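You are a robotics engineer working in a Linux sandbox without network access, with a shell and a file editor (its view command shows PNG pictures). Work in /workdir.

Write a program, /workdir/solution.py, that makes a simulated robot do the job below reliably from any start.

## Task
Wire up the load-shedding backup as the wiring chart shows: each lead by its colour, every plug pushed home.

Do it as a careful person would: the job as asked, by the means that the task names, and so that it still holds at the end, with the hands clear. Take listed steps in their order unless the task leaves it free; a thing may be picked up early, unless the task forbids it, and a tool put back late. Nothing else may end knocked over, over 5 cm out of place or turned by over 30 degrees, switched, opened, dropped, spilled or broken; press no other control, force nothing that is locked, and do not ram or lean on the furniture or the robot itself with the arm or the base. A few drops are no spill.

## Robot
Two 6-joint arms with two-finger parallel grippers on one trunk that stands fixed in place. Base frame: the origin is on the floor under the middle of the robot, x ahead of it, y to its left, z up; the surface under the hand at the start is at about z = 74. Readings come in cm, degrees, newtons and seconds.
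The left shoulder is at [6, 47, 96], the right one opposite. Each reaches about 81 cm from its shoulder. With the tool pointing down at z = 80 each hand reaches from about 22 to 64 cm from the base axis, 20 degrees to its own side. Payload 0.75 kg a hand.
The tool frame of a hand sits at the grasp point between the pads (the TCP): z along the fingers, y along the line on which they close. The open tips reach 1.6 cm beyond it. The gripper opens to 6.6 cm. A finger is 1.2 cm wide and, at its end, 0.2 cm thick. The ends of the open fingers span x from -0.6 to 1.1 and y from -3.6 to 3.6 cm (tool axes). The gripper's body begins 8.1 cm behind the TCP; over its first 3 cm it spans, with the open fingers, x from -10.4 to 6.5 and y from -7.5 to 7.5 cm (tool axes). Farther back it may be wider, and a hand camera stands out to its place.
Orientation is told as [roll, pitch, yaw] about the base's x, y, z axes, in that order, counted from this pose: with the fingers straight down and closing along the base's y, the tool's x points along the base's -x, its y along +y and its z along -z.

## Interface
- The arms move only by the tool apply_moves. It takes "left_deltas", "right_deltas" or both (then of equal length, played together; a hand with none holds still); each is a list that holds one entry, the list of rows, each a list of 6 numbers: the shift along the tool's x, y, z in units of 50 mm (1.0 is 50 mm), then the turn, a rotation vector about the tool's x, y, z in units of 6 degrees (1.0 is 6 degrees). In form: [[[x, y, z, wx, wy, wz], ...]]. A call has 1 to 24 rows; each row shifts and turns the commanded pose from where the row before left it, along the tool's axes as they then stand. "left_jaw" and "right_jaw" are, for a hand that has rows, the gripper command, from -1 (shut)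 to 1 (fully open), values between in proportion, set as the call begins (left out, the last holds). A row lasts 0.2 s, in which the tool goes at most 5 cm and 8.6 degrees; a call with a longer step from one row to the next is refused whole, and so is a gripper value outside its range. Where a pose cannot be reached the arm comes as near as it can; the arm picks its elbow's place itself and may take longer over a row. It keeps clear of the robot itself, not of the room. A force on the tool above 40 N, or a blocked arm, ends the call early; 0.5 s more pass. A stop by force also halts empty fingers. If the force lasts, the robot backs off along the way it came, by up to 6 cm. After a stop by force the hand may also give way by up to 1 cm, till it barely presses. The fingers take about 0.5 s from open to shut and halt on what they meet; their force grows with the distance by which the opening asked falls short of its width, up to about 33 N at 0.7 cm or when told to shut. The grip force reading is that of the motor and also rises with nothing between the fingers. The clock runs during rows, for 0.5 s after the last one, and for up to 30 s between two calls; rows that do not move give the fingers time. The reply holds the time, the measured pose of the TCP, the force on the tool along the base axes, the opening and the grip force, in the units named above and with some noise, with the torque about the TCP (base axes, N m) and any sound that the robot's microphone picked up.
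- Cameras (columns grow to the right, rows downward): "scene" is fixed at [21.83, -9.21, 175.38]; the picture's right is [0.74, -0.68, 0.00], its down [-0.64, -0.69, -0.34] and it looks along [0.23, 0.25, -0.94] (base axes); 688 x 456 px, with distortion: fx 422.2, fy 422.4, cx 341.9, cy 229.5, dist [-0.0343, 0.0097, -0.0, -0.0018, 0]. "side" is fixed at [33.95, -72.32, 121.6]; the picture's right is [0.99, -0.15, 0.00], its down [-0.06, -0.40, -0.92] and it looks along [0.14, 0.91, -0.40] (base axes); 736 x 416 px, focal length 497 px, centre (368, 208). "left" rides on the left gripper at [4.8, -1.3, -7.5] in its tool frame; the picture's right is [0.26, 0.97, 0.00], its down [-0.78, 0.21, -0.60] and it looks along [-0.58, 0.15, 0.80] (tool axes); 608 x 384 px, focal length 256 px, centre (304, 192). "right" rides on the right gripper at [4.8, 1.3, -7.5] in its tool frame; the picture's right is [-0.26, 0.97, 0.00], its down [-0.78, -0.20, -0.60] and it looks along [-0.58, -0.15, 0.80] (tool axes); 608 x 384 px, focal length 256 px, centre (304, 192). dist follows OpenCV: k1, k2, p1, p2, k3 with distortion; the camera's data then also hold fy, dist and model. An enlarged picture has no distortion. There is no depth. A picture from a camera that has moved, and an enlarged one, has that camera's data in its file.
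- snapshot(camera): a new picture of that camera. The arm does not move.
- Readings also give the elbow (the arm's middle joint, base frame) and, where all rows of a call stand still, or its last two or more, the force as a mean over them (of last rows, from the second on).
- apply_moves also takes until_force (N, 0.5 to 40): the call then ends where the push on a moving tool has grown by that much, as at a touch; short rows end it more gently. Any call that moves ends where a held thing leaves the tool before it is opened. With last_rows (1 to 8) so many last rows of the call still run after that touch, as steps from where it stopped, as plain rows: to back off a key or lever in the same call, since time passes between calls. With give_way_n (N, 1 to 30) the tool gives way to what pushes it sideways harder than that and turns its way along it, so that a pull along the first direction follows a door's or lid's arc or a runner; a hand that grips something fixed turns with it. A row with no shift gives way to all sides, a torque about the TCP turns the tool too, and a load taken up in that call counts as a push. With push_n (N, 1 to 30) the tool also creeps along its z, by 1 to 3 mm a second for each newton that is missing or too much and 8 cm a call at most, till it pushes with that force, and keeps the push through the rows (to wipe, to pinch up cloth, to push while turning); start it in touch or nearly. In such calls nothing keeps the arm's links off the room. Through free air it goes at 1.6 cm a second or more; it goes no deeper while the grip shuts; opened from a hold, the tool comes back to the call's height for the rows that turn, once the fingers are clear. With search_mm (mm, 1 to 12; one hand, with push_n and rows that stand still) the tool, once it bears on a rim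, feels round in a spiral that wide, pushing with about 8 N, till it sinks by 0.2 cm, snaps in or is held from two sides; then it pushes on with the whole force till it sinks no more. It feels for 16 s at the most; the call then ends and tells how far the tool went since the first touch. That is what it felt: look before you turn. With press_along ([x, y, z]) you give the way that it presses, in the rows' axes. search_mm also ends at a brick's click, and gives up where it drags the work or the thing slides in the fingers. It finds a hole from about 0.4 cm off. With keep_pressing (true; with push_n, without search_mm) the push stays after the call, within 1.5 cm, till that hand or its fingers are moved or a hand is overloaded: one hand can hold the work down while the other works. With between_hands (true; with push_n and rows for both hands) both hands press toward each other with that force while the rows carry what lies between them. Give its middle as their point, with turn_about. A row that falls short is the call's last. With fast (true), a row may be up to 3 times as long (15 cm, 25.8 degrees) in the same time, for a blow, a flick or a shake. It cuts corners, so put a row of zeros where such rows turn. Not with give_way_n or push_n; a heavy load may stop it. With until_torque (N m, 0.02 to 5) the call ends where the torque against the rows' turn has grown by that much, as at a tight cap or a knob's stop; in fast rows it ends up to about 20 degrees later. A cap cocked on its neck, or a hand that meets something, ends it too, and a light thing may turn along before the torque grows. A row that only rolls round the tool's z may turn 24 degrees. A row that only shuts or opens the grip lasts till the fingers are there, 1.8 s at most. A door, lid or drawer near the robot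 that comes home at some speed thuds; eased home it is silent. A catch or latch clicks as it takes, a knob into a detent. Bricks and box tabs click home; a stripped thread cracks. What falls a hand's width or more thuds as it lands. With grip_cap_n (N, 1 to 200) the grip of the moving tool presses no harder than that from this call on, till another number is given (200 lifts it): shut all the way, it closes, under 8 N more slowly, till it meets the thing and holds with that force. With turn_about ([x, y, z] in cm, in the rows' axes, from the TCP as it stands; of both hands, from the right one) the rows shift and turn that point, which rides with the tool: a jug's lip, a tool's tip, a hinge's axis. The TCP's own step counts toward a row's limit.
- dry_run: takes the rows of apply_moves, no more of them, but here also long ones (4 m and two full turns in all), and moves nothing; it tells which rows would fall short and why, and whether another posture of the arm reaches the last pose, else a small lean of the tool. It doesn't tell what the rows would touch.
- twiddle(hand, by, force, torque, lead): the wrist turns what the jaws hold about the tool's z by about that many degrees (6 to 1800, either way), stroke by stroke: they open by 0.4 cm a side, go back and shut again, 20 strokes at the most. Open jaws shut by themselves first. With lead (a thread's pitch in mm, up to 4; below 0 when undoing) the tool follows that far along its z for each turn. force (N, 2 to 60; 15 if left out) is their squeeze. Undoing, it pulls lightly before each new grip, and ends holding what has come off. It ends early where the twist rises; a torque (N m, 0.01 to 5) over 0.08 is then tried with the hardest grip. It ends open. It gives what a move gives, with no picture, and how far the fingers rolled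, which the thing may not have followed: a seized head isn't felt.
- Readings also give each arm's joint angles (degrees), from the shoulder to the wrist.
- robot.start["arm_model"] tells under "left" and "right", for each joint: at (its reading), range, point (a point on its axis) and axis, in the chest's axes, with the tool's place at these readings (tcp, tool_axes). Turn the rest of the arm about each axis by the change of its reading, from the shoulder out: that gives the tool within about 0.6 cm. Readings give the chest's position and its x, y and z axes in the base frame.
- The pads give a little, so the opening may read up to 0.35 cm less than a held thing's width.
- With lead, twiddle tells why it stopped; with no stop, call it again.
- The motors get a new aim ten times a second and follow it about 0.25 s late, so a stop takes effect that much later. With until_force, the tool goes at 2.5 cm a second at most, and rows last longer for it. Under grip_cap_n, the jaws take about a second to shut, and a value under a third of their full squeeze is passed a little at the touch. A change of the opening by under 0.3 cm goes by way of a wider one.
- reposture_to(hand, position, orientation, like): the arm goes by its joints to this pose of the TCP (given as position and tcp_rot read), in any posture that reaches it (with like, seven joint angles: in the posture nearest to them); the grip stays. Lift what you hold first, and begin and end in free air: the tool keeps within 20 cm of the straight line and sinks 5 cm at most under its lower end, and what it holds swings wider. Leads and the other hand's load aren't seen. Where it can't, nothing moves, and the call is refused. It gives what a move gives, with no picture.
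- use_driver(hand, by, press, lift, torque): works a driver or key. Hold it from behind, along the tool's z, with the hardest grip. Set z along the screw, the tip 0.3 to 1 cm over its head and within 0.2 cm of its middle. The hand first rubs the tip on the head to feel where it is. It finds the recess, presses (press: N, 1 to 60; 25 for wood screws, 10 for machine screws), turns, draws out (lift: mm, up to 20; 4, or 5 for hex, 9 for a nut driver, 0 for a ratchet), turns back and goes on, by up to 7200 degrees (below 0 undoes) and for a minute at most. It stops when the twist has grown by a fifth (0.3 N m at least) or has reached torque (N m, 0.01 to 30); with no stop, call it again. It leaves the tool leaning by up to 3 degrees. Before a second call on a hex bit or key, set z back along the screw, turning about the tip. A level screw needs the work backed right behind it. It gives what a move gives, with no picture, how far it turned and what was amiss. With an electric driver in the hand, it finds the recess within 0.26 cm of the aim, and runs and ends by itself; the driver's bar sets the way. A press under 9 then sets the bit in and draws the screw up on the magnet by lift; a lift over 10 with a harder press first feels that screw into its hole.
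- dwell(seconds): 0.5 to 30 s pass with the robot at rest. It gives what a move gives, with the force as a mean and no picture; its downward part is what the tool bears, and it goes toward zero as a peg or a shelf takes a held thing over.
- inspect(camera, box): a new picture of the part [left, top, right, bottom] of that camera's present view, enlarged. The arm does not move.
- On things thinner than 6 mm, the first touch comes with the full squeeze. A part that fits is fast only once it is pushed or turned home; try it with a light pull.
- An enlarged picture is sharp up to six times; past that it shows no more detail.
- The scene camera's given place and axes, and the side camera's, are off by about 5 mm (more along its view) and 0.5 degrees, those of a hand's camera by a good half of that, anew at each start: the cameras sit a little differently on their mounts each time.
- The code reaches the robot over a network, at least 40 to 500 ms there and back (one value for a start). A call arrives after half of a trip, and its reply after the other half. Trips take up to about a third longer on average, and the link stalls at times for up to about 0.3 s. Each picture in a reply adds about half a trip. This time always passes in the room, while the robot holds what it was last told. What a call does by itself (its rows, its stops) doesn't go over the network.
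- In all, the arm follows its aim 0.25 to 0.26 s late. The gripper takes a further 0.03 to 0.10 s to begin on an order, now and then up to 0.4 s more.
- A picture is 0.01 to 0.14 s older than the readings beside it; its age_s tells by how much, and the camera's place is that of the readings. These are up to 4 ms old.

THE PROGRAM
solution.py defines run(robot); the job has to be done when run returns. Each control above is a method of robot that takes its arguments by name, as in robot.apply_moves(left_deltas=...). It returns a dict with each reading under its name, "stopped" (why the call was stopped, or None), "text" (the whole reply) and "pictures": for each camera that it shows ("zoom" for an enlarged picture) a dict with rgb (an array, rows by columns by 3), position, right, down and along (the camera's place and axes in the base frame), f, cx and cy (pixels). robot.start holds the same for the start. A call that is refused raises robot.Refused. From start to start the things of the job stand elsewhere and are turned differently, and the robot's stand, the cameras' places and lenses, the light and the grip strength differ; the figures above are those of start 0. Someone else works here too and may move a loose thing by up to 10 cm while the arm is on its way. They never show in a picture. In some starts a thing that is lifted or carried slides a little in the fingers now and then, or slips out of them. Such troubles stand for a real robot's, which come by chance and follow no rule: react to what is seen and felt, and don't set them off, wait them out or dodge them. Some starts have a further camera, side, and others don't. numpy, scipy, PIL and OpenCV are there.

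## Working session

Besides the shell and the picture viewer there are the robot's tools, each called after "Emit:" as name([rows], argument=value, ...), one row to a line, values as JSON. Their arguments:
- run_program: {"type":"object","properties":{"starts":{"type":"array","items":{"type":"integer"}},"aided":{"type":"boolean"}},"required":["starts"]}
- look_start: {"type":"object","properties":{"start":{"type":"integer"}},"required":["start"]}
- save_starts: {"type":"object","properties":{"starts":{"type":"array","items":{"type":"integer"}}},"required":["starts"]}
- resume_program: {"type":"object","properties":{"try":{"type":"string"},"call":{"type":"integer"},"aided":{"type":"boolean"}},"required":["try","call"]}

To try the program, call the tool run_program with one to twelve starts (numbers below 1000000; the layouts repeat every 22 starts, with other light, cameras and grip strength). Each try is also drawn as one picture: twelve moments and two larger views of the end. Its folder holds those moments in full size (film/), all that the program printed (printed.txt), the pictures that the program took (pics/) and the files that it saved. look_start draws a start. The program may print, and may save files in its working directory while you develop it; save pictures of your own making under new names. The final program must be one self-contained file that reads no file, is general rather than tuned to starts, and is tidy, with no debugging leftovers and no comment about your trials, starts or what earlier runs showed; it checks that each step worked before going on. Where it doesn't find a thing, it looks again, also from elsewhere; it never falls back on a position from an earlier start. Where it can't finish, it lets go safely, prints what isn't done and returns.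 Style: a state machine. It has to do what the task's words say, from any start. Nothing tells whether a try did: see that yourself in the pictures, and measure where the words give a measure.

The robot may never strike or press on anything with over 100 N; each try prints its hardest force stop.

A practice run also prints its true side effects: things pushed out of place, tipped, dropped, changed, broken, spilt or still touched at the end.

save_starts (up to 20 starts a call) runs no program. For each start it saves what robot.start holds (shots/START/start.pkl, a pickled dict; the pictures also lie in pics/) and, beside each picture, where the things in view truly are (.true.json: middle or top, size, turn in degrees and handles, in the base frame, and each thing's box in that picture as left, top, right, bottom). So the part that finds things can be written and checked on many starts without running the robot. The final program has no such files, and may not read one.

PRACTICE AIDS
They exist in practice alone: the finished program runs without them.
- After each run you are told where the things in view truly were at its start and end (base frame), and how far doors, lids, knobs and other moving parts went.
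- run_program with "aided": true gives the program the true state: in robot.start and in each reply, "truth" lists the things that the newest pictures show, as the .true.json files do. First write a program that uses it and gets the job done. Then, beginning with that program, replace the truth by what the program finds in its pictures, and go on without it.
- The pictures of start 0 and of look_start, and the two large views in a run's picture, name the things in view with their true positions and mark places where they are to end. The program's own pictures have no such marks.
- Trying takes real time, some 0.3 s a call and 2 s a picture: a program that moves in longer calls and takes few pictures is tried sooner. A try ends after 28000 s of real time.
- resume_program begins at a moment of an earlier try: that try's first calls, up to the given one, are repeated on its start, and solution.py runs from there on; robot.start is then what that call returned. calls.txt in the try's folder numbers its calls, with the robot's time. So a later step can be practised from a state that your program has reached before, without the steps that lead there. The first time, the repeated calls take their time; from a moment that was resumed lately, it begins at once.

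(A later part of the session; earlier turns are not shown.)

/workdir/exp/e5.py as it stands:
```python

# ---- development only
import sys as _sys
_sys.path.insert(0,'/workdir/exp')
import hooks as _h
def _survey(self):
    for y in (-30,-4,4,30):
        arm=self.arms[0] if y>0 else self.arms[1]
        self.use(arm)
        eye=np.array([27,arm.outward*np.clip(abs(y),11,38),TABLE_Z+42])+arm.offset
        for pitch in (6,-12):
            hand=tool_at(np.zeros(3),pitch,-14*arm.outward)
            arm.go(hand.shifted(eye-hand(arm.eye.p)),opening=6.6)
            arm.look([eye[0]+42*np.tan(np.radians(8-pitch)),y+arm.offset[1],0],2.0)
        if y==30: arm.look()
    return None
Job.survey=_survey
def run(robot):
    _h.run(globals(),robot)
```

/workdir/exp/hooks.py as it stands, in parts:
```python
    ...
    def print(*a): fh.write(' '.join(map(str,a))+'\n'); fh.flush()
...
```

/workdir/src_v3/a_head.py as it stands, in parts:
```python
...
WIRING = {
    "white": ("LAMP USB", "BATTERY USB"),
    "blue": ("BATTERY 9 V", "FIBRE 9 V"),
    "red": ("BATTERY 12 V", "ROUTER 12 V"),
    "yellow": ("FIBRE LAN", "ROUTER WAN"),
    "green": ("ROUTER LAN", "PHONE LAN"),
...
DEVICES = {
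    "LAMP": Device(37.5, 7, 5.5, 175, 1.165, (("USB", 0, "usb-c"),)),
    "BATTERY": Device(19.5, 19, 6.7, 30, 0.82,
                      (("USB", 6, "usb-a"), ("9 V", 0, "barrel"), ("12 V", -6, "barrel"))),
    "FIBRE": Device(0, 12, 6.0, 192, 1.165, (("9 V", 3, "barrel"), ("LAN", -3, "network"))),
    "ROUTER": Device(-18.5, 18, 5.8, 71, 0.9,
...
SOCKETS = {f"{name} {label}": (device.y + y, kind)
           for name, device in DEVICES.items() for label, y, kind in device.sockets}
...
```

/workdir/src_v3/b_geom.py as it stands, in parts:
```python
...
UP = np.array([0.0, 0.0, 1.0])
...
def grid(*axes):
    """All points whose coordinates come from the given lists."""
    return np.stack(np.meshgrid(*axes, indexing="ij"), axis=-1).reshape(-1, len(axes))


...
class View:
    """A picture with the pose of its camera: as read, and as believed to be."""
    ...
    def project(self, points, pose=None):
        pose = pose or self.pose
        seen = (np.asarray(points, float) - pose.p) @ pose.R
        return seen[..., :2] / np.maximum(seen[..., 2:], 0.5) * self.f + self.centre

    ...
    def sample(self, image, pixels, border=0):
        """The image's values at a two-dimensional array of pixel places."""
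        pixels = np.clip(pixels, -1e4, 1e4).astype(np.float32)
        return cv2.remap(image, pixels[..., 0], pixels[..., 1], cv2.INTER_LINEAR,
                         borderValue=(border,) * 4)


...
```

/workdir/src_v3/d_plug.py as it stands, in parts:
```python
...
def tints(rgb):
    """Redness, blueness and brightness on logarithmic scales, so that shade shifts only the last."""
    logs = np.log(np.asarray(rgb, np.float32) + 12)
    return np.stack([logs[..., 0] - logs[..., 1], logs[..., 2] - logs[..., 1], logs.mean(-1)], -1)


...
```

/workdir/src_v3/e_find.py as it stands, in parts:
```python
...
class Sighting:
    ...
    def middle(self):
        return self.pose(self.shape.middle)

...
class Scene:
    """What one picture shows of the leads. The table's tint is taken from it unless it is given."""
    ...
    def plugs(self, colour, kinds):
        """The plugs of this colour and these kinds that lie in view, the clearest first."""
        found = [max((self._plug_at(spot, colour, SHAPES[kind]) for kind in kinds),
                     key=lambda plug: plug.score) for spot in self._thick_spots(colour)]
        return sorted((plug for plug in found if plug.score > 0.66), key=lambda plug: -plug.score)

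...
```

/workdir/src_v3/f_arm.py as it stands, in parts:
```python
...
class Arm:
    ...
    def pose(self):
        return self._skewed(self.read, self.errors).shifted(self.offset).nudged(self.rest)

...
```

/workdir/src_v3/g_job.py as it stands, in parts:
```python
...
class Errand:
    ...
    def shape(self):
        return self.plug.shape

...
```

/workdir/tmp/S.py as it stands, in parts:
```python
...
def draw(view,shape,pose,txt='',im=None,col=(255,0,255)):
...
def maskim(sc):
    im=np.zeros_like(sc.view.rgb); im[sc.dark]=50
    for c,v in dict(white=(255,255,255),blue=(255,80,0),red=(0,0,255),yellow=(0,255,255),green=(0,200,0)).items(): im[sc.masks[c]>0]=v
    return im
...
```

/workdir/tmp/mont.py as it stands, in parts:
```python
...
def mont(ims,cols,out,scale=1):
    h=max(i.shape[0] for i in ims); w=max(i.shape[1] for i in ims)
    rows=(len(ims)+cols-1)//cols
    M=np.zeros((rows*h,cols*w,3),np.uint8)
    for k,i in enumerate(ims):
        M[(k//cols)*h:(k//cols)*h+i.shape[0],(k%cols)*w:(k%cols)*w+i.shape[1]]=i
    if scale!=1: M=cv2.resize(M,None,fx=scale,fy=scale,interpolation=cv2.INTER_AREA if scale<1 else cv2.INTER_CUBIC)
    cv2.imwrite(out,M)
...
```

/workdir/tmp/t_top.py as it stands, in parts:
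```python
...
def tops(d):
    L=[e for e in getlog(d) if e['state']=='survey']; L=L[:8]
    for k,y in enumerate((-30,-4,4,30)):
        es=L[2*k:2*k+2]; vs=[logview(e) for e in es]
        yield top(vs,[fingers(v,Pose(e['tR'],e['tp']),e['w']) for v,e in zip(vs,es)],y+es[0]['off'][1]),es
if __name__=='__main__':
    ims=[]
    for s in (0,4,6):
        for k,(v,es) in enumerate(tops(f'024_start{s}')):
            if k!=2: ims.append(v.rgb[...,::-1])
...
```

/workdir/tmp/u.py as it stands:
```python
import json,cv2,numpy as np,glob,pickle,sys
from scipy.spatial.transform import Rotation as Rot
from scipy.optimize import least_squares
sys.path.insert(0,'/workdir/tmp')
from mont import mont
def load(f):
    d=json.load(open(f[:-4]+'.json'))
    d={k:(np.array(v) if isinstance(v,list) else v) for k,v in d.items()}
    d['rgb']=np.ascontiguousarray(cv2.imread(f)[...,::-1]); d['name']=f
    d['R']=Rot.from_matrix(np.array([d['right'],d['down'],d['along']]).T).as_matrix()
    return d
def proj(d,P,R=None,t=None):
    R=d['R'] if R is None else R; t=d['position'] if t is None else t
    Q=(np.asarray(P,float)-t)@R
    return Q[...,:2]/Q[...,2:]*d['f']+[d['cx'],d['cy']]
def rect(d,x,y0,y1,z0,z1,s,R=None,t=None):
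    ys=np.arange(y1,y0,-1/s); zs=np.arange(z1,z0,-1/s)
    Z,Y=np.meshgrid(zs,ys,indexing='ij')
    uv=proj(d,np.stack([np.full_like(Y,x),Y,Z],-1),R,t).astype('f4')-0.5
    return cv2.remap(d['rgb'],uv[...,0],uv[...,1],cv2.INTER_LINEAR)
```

View /workdir/tmp/a.png

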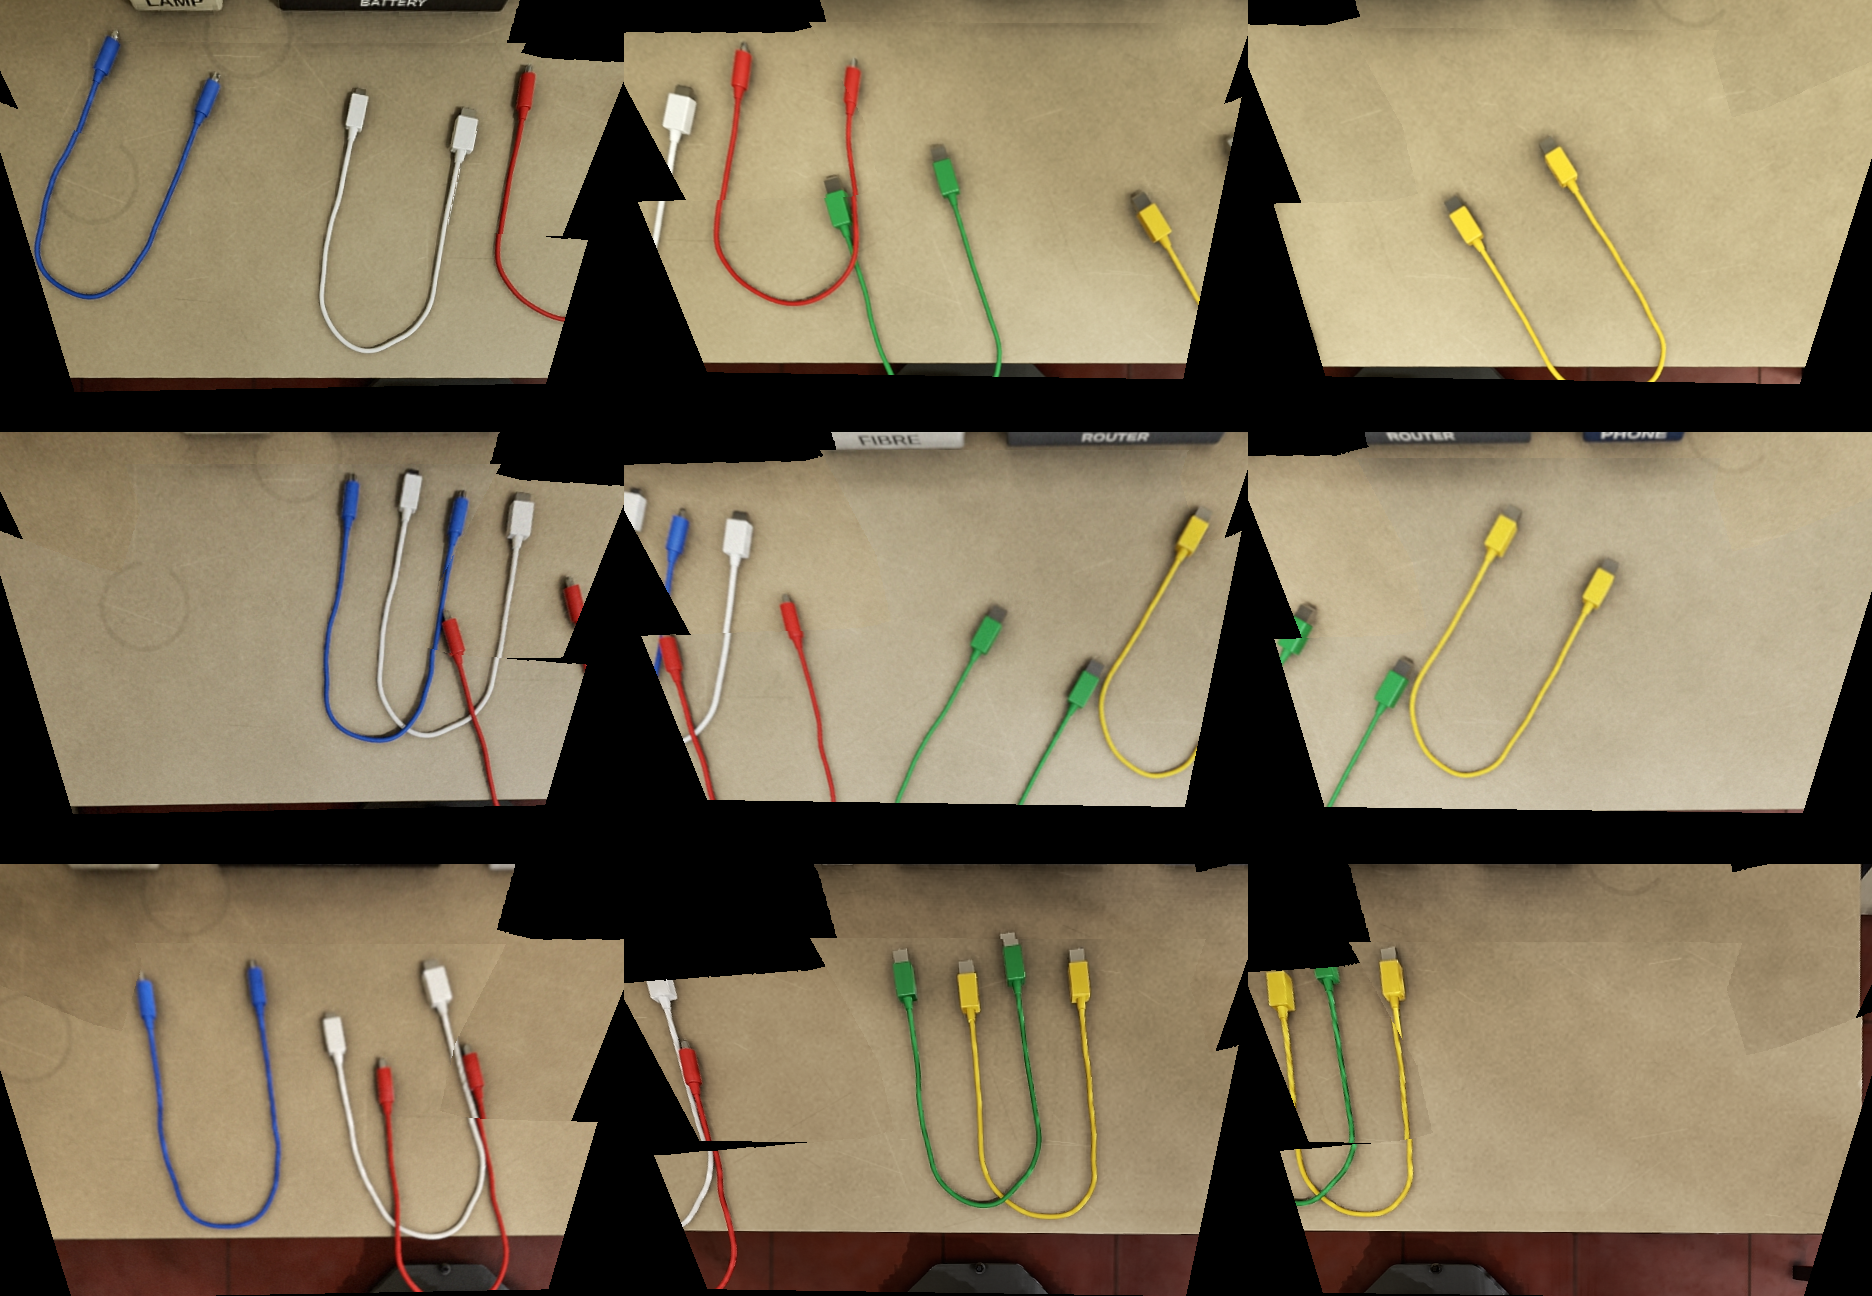

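```bash
cd /workdir
cat > tmp/t_tr.py <<'E'
from t_top import *
STRIDE=0.4
def follow(self, plug):
    own, others = self.masks[plug.colour], self.others(plug.colour)
    worth = cv2.GaussianBlur(np.where(own, 1, np.where(others, -0.25, -1)).astype(np.float32), (0, 0), 1.2)
    bends = np.radians(np.arange(-18, 19, 6))
    best = np.r_[plug.pose(plug.shape.tail)[:2], np.radians(plug.pose.heading)][None]
    paths, totals, record = best[None], np.zeros(1), 0
    for _ in range(68):
        paths = np.repeat(paths, len(bends), axis=0)
        bend = np.tile(bends, len(totals))
        heading = paths[:, -1, 2] + bend
        ends = np.c_[paths[:, -1, :2] - STRIDE * np.c_[np.cos(heading), np.sin(heading)], heading]
        pixels = self.view.project(ends * [1, 1, 0] + 0.3 * UP)
        totals = np.repeat(totals, len(bends)) + self.view.sample(worth, pixels[None], -1)[0] - 3 * bend ** 2
        order = np.argsort(-totals)
        kept = order[np.sort(np.unique((ends[order] / 0.13).round(), axis=0, return_index=True)[1])][:400]
        if totals[kept[0]] < record - 3.5:
            break
        paths, totals = np.concatenate([paths, ends[:, None]], axis=1)[kept], totals[kept]
        if totals[0] > record:
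            best, record = paths[0], totals[0]
    return best
def covers(self,plug,path):
    fine=np.array([np.interp(np.arange(0,len(path)-1,0.25),np.arange(len(path)),path[:,k]) for k in (0,1)]).T
    if not len(fine): return []
    px=self.view.project(np.c_[fine,np.full(len(fine),.3)])[None]
    out=[]
    for c,m in self.masks.items():
        if c!=plug.colour:
            on=(self.view.sample(m,px)[0]>0)&(self.view.sample(self.masks[plug.colour],px)[0]==0)
            lab,n=ndimage.label(on)
            out+=[(round(s[0].stop*.1,1),c,s[0].stop-s[0].start) for s in ndimage.find_objects(lab)]
    return sorted(out)
if __name__=='__main__':
    ims=[]
    for s in (0,4,6,10,11,16):
        for k,(v,es) in enumerate(tops(f'024_start{s}')):
            if k==2: continue
            t=time.time(); sc=Scene(v); im=np.ascontiguousarray(v.rgb[...,::-1]); o=[]
            sc.zone&=sc.ground[...,0]>-30
            for c in WIRING:
                for p in sc.plugs(c,sorted({SOCKETS[x][1] for x in WIRING[c]})):
                    path=follow(sc,p); draw(v,p.shape,p.pose,im=im); u=covers(sc,p,path)
                    cv2.polylines(im,[v.project(np.c_[path[:,:2],np.full(len(path),.3)]).round().astype(np.int32)],False,(0,0,0),1)
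                    o.append(f'{c[0]}{p.middle[1]:.0f}:{p.score:.2f}/{len(path)*.4:.0f}{u or ""}')
            print(s,k,'%.1fs'%(time.time()-t),' '.join(o)); ims.append(im); 
            if s in (0,16): ims.append(maskim(sc))
    mont(ims[:6]+ims[-6:],4,'/workdir/tmp/a.png',0.75)
    mont(ims[6:-6],4,'/workdir/tmp/b.png',0.75)
E
cd tmp && python3 t_tr.py; cd ..; cat runs/023_start*/calls.txt | cut -c1-200 | sed -n '1,6p'; grep -h "miss\|stopped" runs/02[0-3]*/trace.txt | sed 's/.*|//' | cut -c1-260 | sed 's/[0-9.]\+/N/g' | sort | uniq -c | sort -rn | head
```

```text
0 0 0.4s y-26:1.00/28[(23.6, 'green', 4)] y-16:0.98/7
0 1 1.0s r7:0.99/17 y-16:1.00/28[(15.4, 'green', 3)] y-25:0.99/28[(23.6, 'green', 3)] g-11:0.98/28 g-20:0.96/28
0 3 1.0s w20:1.00/28[(14.8, 'red', 3)] w11:0.95/28[(24.2, 'red', 3)] b35:0.94/6 b26:0.87/4 r16:0.99/26 r8:0.83/16
4 0 0.6s y-25:1.00/28 y-33:0.99/28 g-16:0.97/9 g-8:0.68/0
4 1 1.4s w13:0.98/16[(14.9, 'red', 3)] b18:0.85/3 r18:0.97/10 r8:0.95/13 y-25:0.93/26 g-16:0.99/9 g-8:0.98/14
4 3 1.1s w23:0.96/28[(18.3, 'blue', 2), (24.4, 'red', 2)] w14:0.94/28[(14.6, 'red', 3), (20.7, 'blue', 2)] b28:0.89/28 b19:0.89/28 r19:0.90/12
6 0 0.3s y-33:0.99/18 y-26:0.76/13
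6 1 0.9s w14:1.00/2 r9:1.00/28 r-0:0.88/28 y-26:0.96/5 g-8:0.99/15 g1:0.93/12[(1.9, 'red', 6)]
6 3 1.0s w23:0.99/28 w14:0.97/28 b43:0.92/28 b35:0.91/28 r9:0.96/20
10 0 0.7s y-25:0.98/28 y-34:0.84/28 g-9:0.97/28 g-18:0.95/28
10 1 1.2s w10:1.00/28 w19:1.00/28 r6:1.00/28[(14.1, 'white', 1), (14.8, 'white', 6)] g-18:0.98/28 g-9:0.97/28
10 3 0.8s w20:0.87/22 b28:0.99/28 b37:0.99/28 r15:0.95/23
11 0 0.5s y-37:1.00/28 y-28:1.00/28 g-11:0.76/20
11 1 1.1s w11:1.00/21 r4:1.00/28[(21.1, 'green', 3)] r-5:1.00/28[(18.5, 'green', 3)] y-28:0.93/24 g-10:1.00/28 g-2:0.99/28
11 3 1.0s w21:1.00/28 w12:0.86/28 b25:0.95/28 b34:0.93/28 r5:0.97/5
16 0 0.7s r-6:0.99/1 y-30:1.00/28 y-39:0.94/28 g-21:1.00/18 g-13:0.96/9
16 1 1.4s w11:0.99/28 w21:0.81/28 b16:0.94/17[(12.1, 'white', 9)] r-6:0.99/28 r3:0.99/28 g-21:1.00/28 g-13:0.98/28
16 3 0.7s w21:0.96/20 w12:0.85/11 b26:0.89/17 b17:0.89/18[(11.2, 'white', 15)]
1 1.8 s apply_moves
2 4.6 s apply_moves
3 5.7 s apply_moves
4 6.0 s inspect
5 7.5 s apply_moves
6 7.8 s inspect
     14  
      2 Setback: the right arm was stopped in row N (right hand): the force on the tool passed its limit at N N (the readings are from after the stop); the commanded pose is now the measured oneN
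      2 Setback: the left arm was stopped in row N (left hand): the held thing left the tool; the commanded pose is now the measured oneN
      2 Setback: the left arm was stopped in row N (left hand): the force on the tool passed its limit at N N (the readings are from after the stop); the commanded pose is now the measured oneN
      2  stops so far: N, the hardest at N N
      2  right joints allow a turn about the tool's z of: [N, -N]
      2  left joints allow a turn about the tool's z of: [N, -N] stopped in row N (left hand): the held thing left the tool; the commanded pose is now the measured one
      2  left joints allow a turn about the tool's z of: [N, -N] heard: pop stops so far: N, the hardest at N N stopped in row N (left hand): the force on the tool passed its limit at N N (the readings are from after the stop); the commanded pose is now the 
      1  stops so far: N, the hardest at N N stopped in row N (right hand): the force on the tool passed its limit at N N (the readings are from after the stop); the commanded pose is now the measured one
      1  right joints allow a turn about the tool's z of: [N, -N] stops so far: N, the hardest at N N stopped in row N (right hand): the force on the tool passed its limit at N N (the readings are from after the stop); the commanded pose is now the measured 
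```

View /workdir/tmp/a.png

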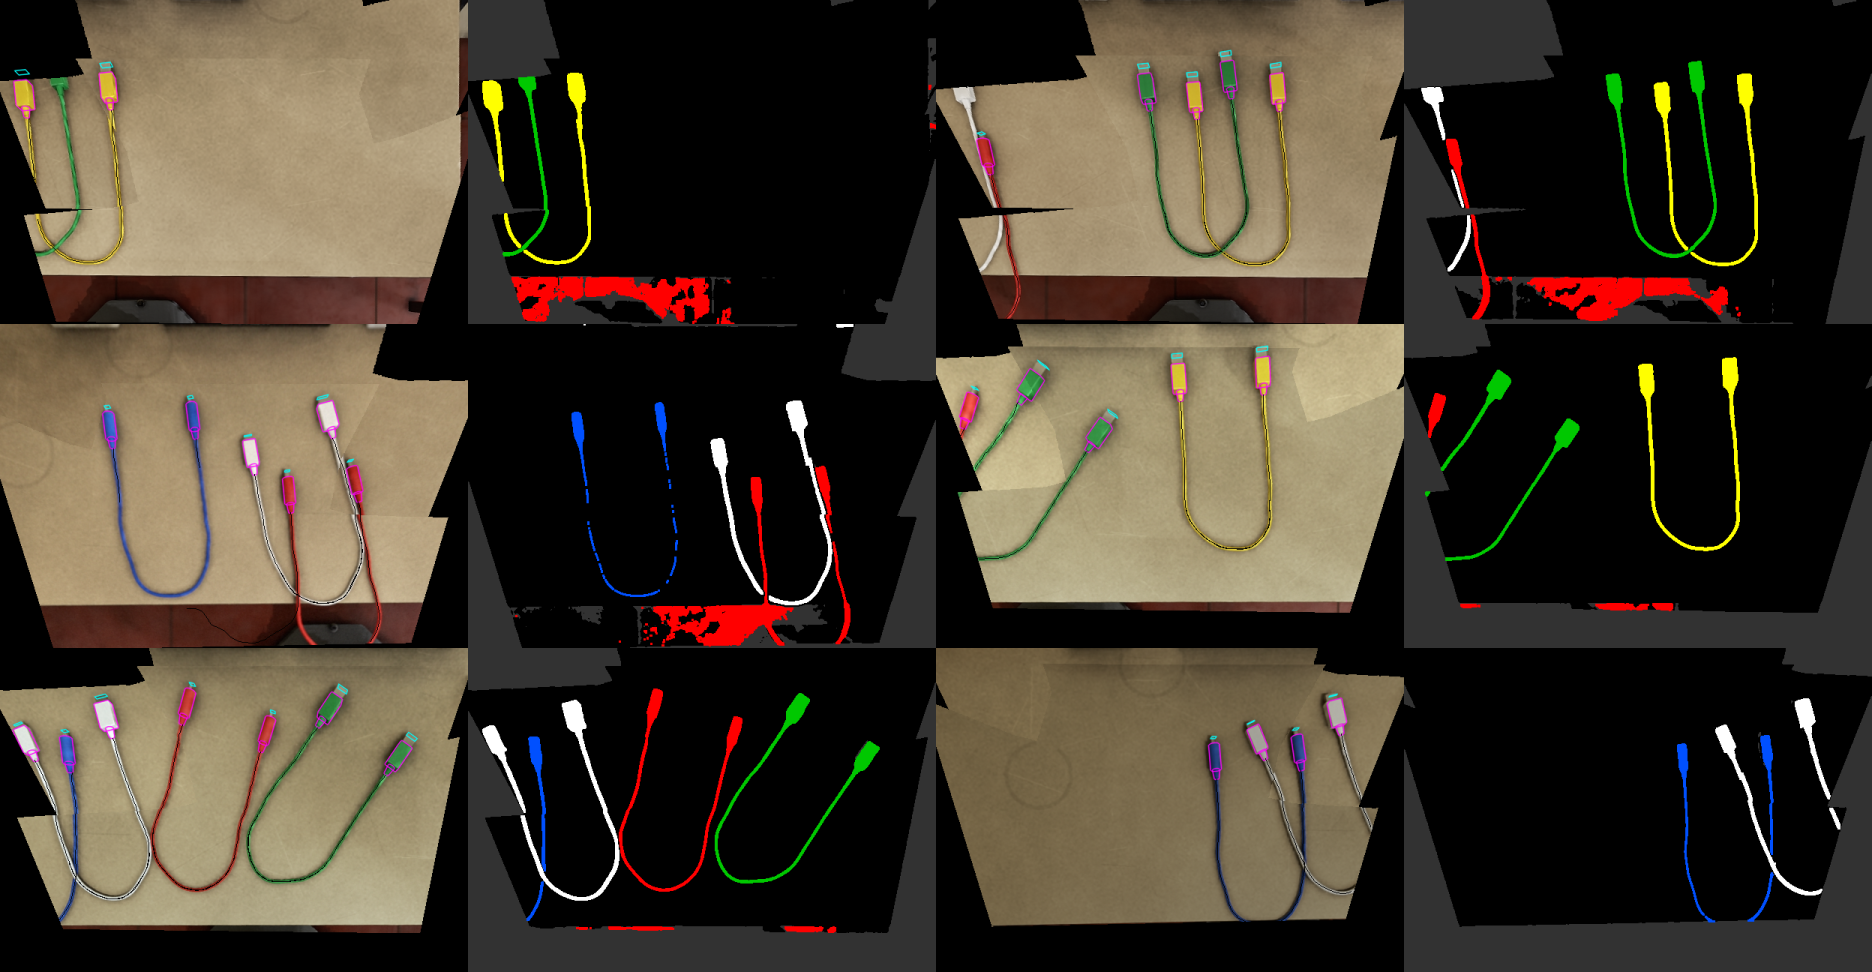

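```bash
cd /workdir/tmp && cat > t_tint.py <<'E'
from t_tr import *
for s in (0,4,6,10,11,16):
    for k,(v,es) in enumerate(tops(f'024_start{s}')):
        if k!=3: continue
        sc=Scene(v); col=tints(cv2.GaussianBlur(v.rgb,(0,0),0.8))-sc.table
        red,blue,bright=np.moveaxis(col,-1,0)
        sc.masks['blue']=((blue>.36)&(red<-.22)).astype(np.uint8)
        for c in ('blue','white','red'):
            for p in sc.plugs(c,sorted({SOCKETS[x][1] for x in WIRING[c]}))[:1]:
                path=follow(sc,p); t=v.sample(col,v.project(np.c_[path[:,:2],np.full(len(path),.3)])[None])[0]
                print(s,c,len(path),np.percentile(t,[10,50,90],axis=0).T.round(2).tolist() if 0 else ' | '.join(' '.join('%.2f'%x for x in np.percentile(t[:,j],[10,50,90])) for j in range(3)))
E
python3 t_tint.py
```

```text
0 blue 69 -0.48 -0.43 -0.37 | 0.82 0.85 0.87 | -0.51 -0.45 -0.35
0 white 69 -0.10 -0.10 -0.09 | 0.20 0.20 0.21 | 0.37 0.40 0.43
0 red 66 0.58 0.68 1.06 | -0.05 0.00 0.06 | -1.71 -1.10 -0.69
4 blue 69 -0.57 -0.50 -0.46 | 0.77 0.79 0.81 | -0.60 -0.55 -0.49
4 white 69 -0.08 -0.07 -0.06 | 0.15 0.16 0.17 | 0.30 0.33 0.34
4 red 31 0.96 1.02 1.06 | 0.04 0.06 0.10 | -0.84 -0.74 -0.63
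6 blue 69 -0.66 -0.53 -0.50 | 0.82 0.84 0.91 | -0.67 -0.51 -0.44
6 white 69 -0.09 -0.08 -0.08 | 0.20 0.21 0.21 | 0.38 0.39 0.41
6 red 50 0.97 1.15 1.22 | -0.01 0.04 0.07 | -0.95 -0.82 -0.59
10 blue 69 -0.66 -0.61 -0.57 | 0.93 0.96 0.98 | -0.68 -0.59 -0.30
10 white 56 -0.13 -0.13 -0.12 | 0.22 0.23 0.24 | 0.56 0.59 0.67
10 red 57 1.11 1.23 1.32 | 0.03 0.08 0.12 | -0.97 -0.80 -0.61
11 blue 69 -0.58 -0.54 -0.50 | 0.91 0.93 0.96 | -0.63 -0.57 -0.51
11 white 69 -0.13 -0.13 -0.12 | 0.23 0.24 0.25 | 0.45 0.49 0.51
11 red 13 1.16 1.22 1.26 | -0.06 -0.03 0.01 | -1.16 -0.99 -0.94
16 blue 45 -0.60 -0.57 -0.39 | 0.80 0.88 0.90 | -0.71 -0.60 -0.46
16 white 49 -0.11 -0.10 -0.10 | 0.22 0.23 0.24 | 0.38 0.40 0.46
```

```bash
cd /workdir/tmp && cat > t_obs.py <<'E'
from S import *
rows=pickle.load(open('/workdir/tmp/rows.pkl','rb'))
B={'handset':((1.5,6),(-38.5,-33.5),(6,17.5)),'bulb':((1.0,6),(35,40),(5.8,12.5)),'a1':((8,10),(-12,-10),(6,17)),'a2':((8,10),(-27,-25),(6,17))}
ims=[]
for s in (2,14,5,7,9,15):
    st=pickle.load(open(f'/workdir/shots/{s}/start.pkl','rb')); P=st['pictures']['scene']; v=View(P); fx,fy=rows[s][:2]
    K=np.array([[v.f,0,v.centre[0]],[0,v.f,v.centre[1]],[0,0,1]]); im=cv2.undistort(v.rgb[...,::-1].copy(),K,np.array([-0.0343,0.0097,0,-0.0018,0])); im=cv2.resize(im,None,fx=2,fy=2,interpolation=cv2.INTER_CUBIC)
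    boxes=list(B.values())+[((0,0),(d.y-d.width/2,d.y+d.width/2),(.3,.3+d.height)) for d in DEVICES.values()]
    allp=[]
    for b in boxes:
        c=grid(*b); px=(v.project(c+[fx,fy,74])+.5)*2; allp.append(px)
        for i in range(8):
            for j in range(i):
                if bin(i^j).count('1')==1: cv2.line(im,tuple(px[i].astype(int).tolist()),tuple(px[j].astype(int).tolist()),(255,0,255),1)
    a=np.vstack(allp); lo=np.maximum(a.min(0)-30,0).astype(int); hi=(a.max(0)+30).astype(int); im=im[lo[1]:hi[1],lo[0]:hi[0]]; k=min(620/im.shape[1],460/im.shape[0]); ims.append(cv2.resize(im,None,fx=k,fy=k,interpolation=cv2.INTER_AREA))
mont(ims,3,'/workdir/tmp/a.png')
E
python3 t_obs.py
```

```text
(no output)
```

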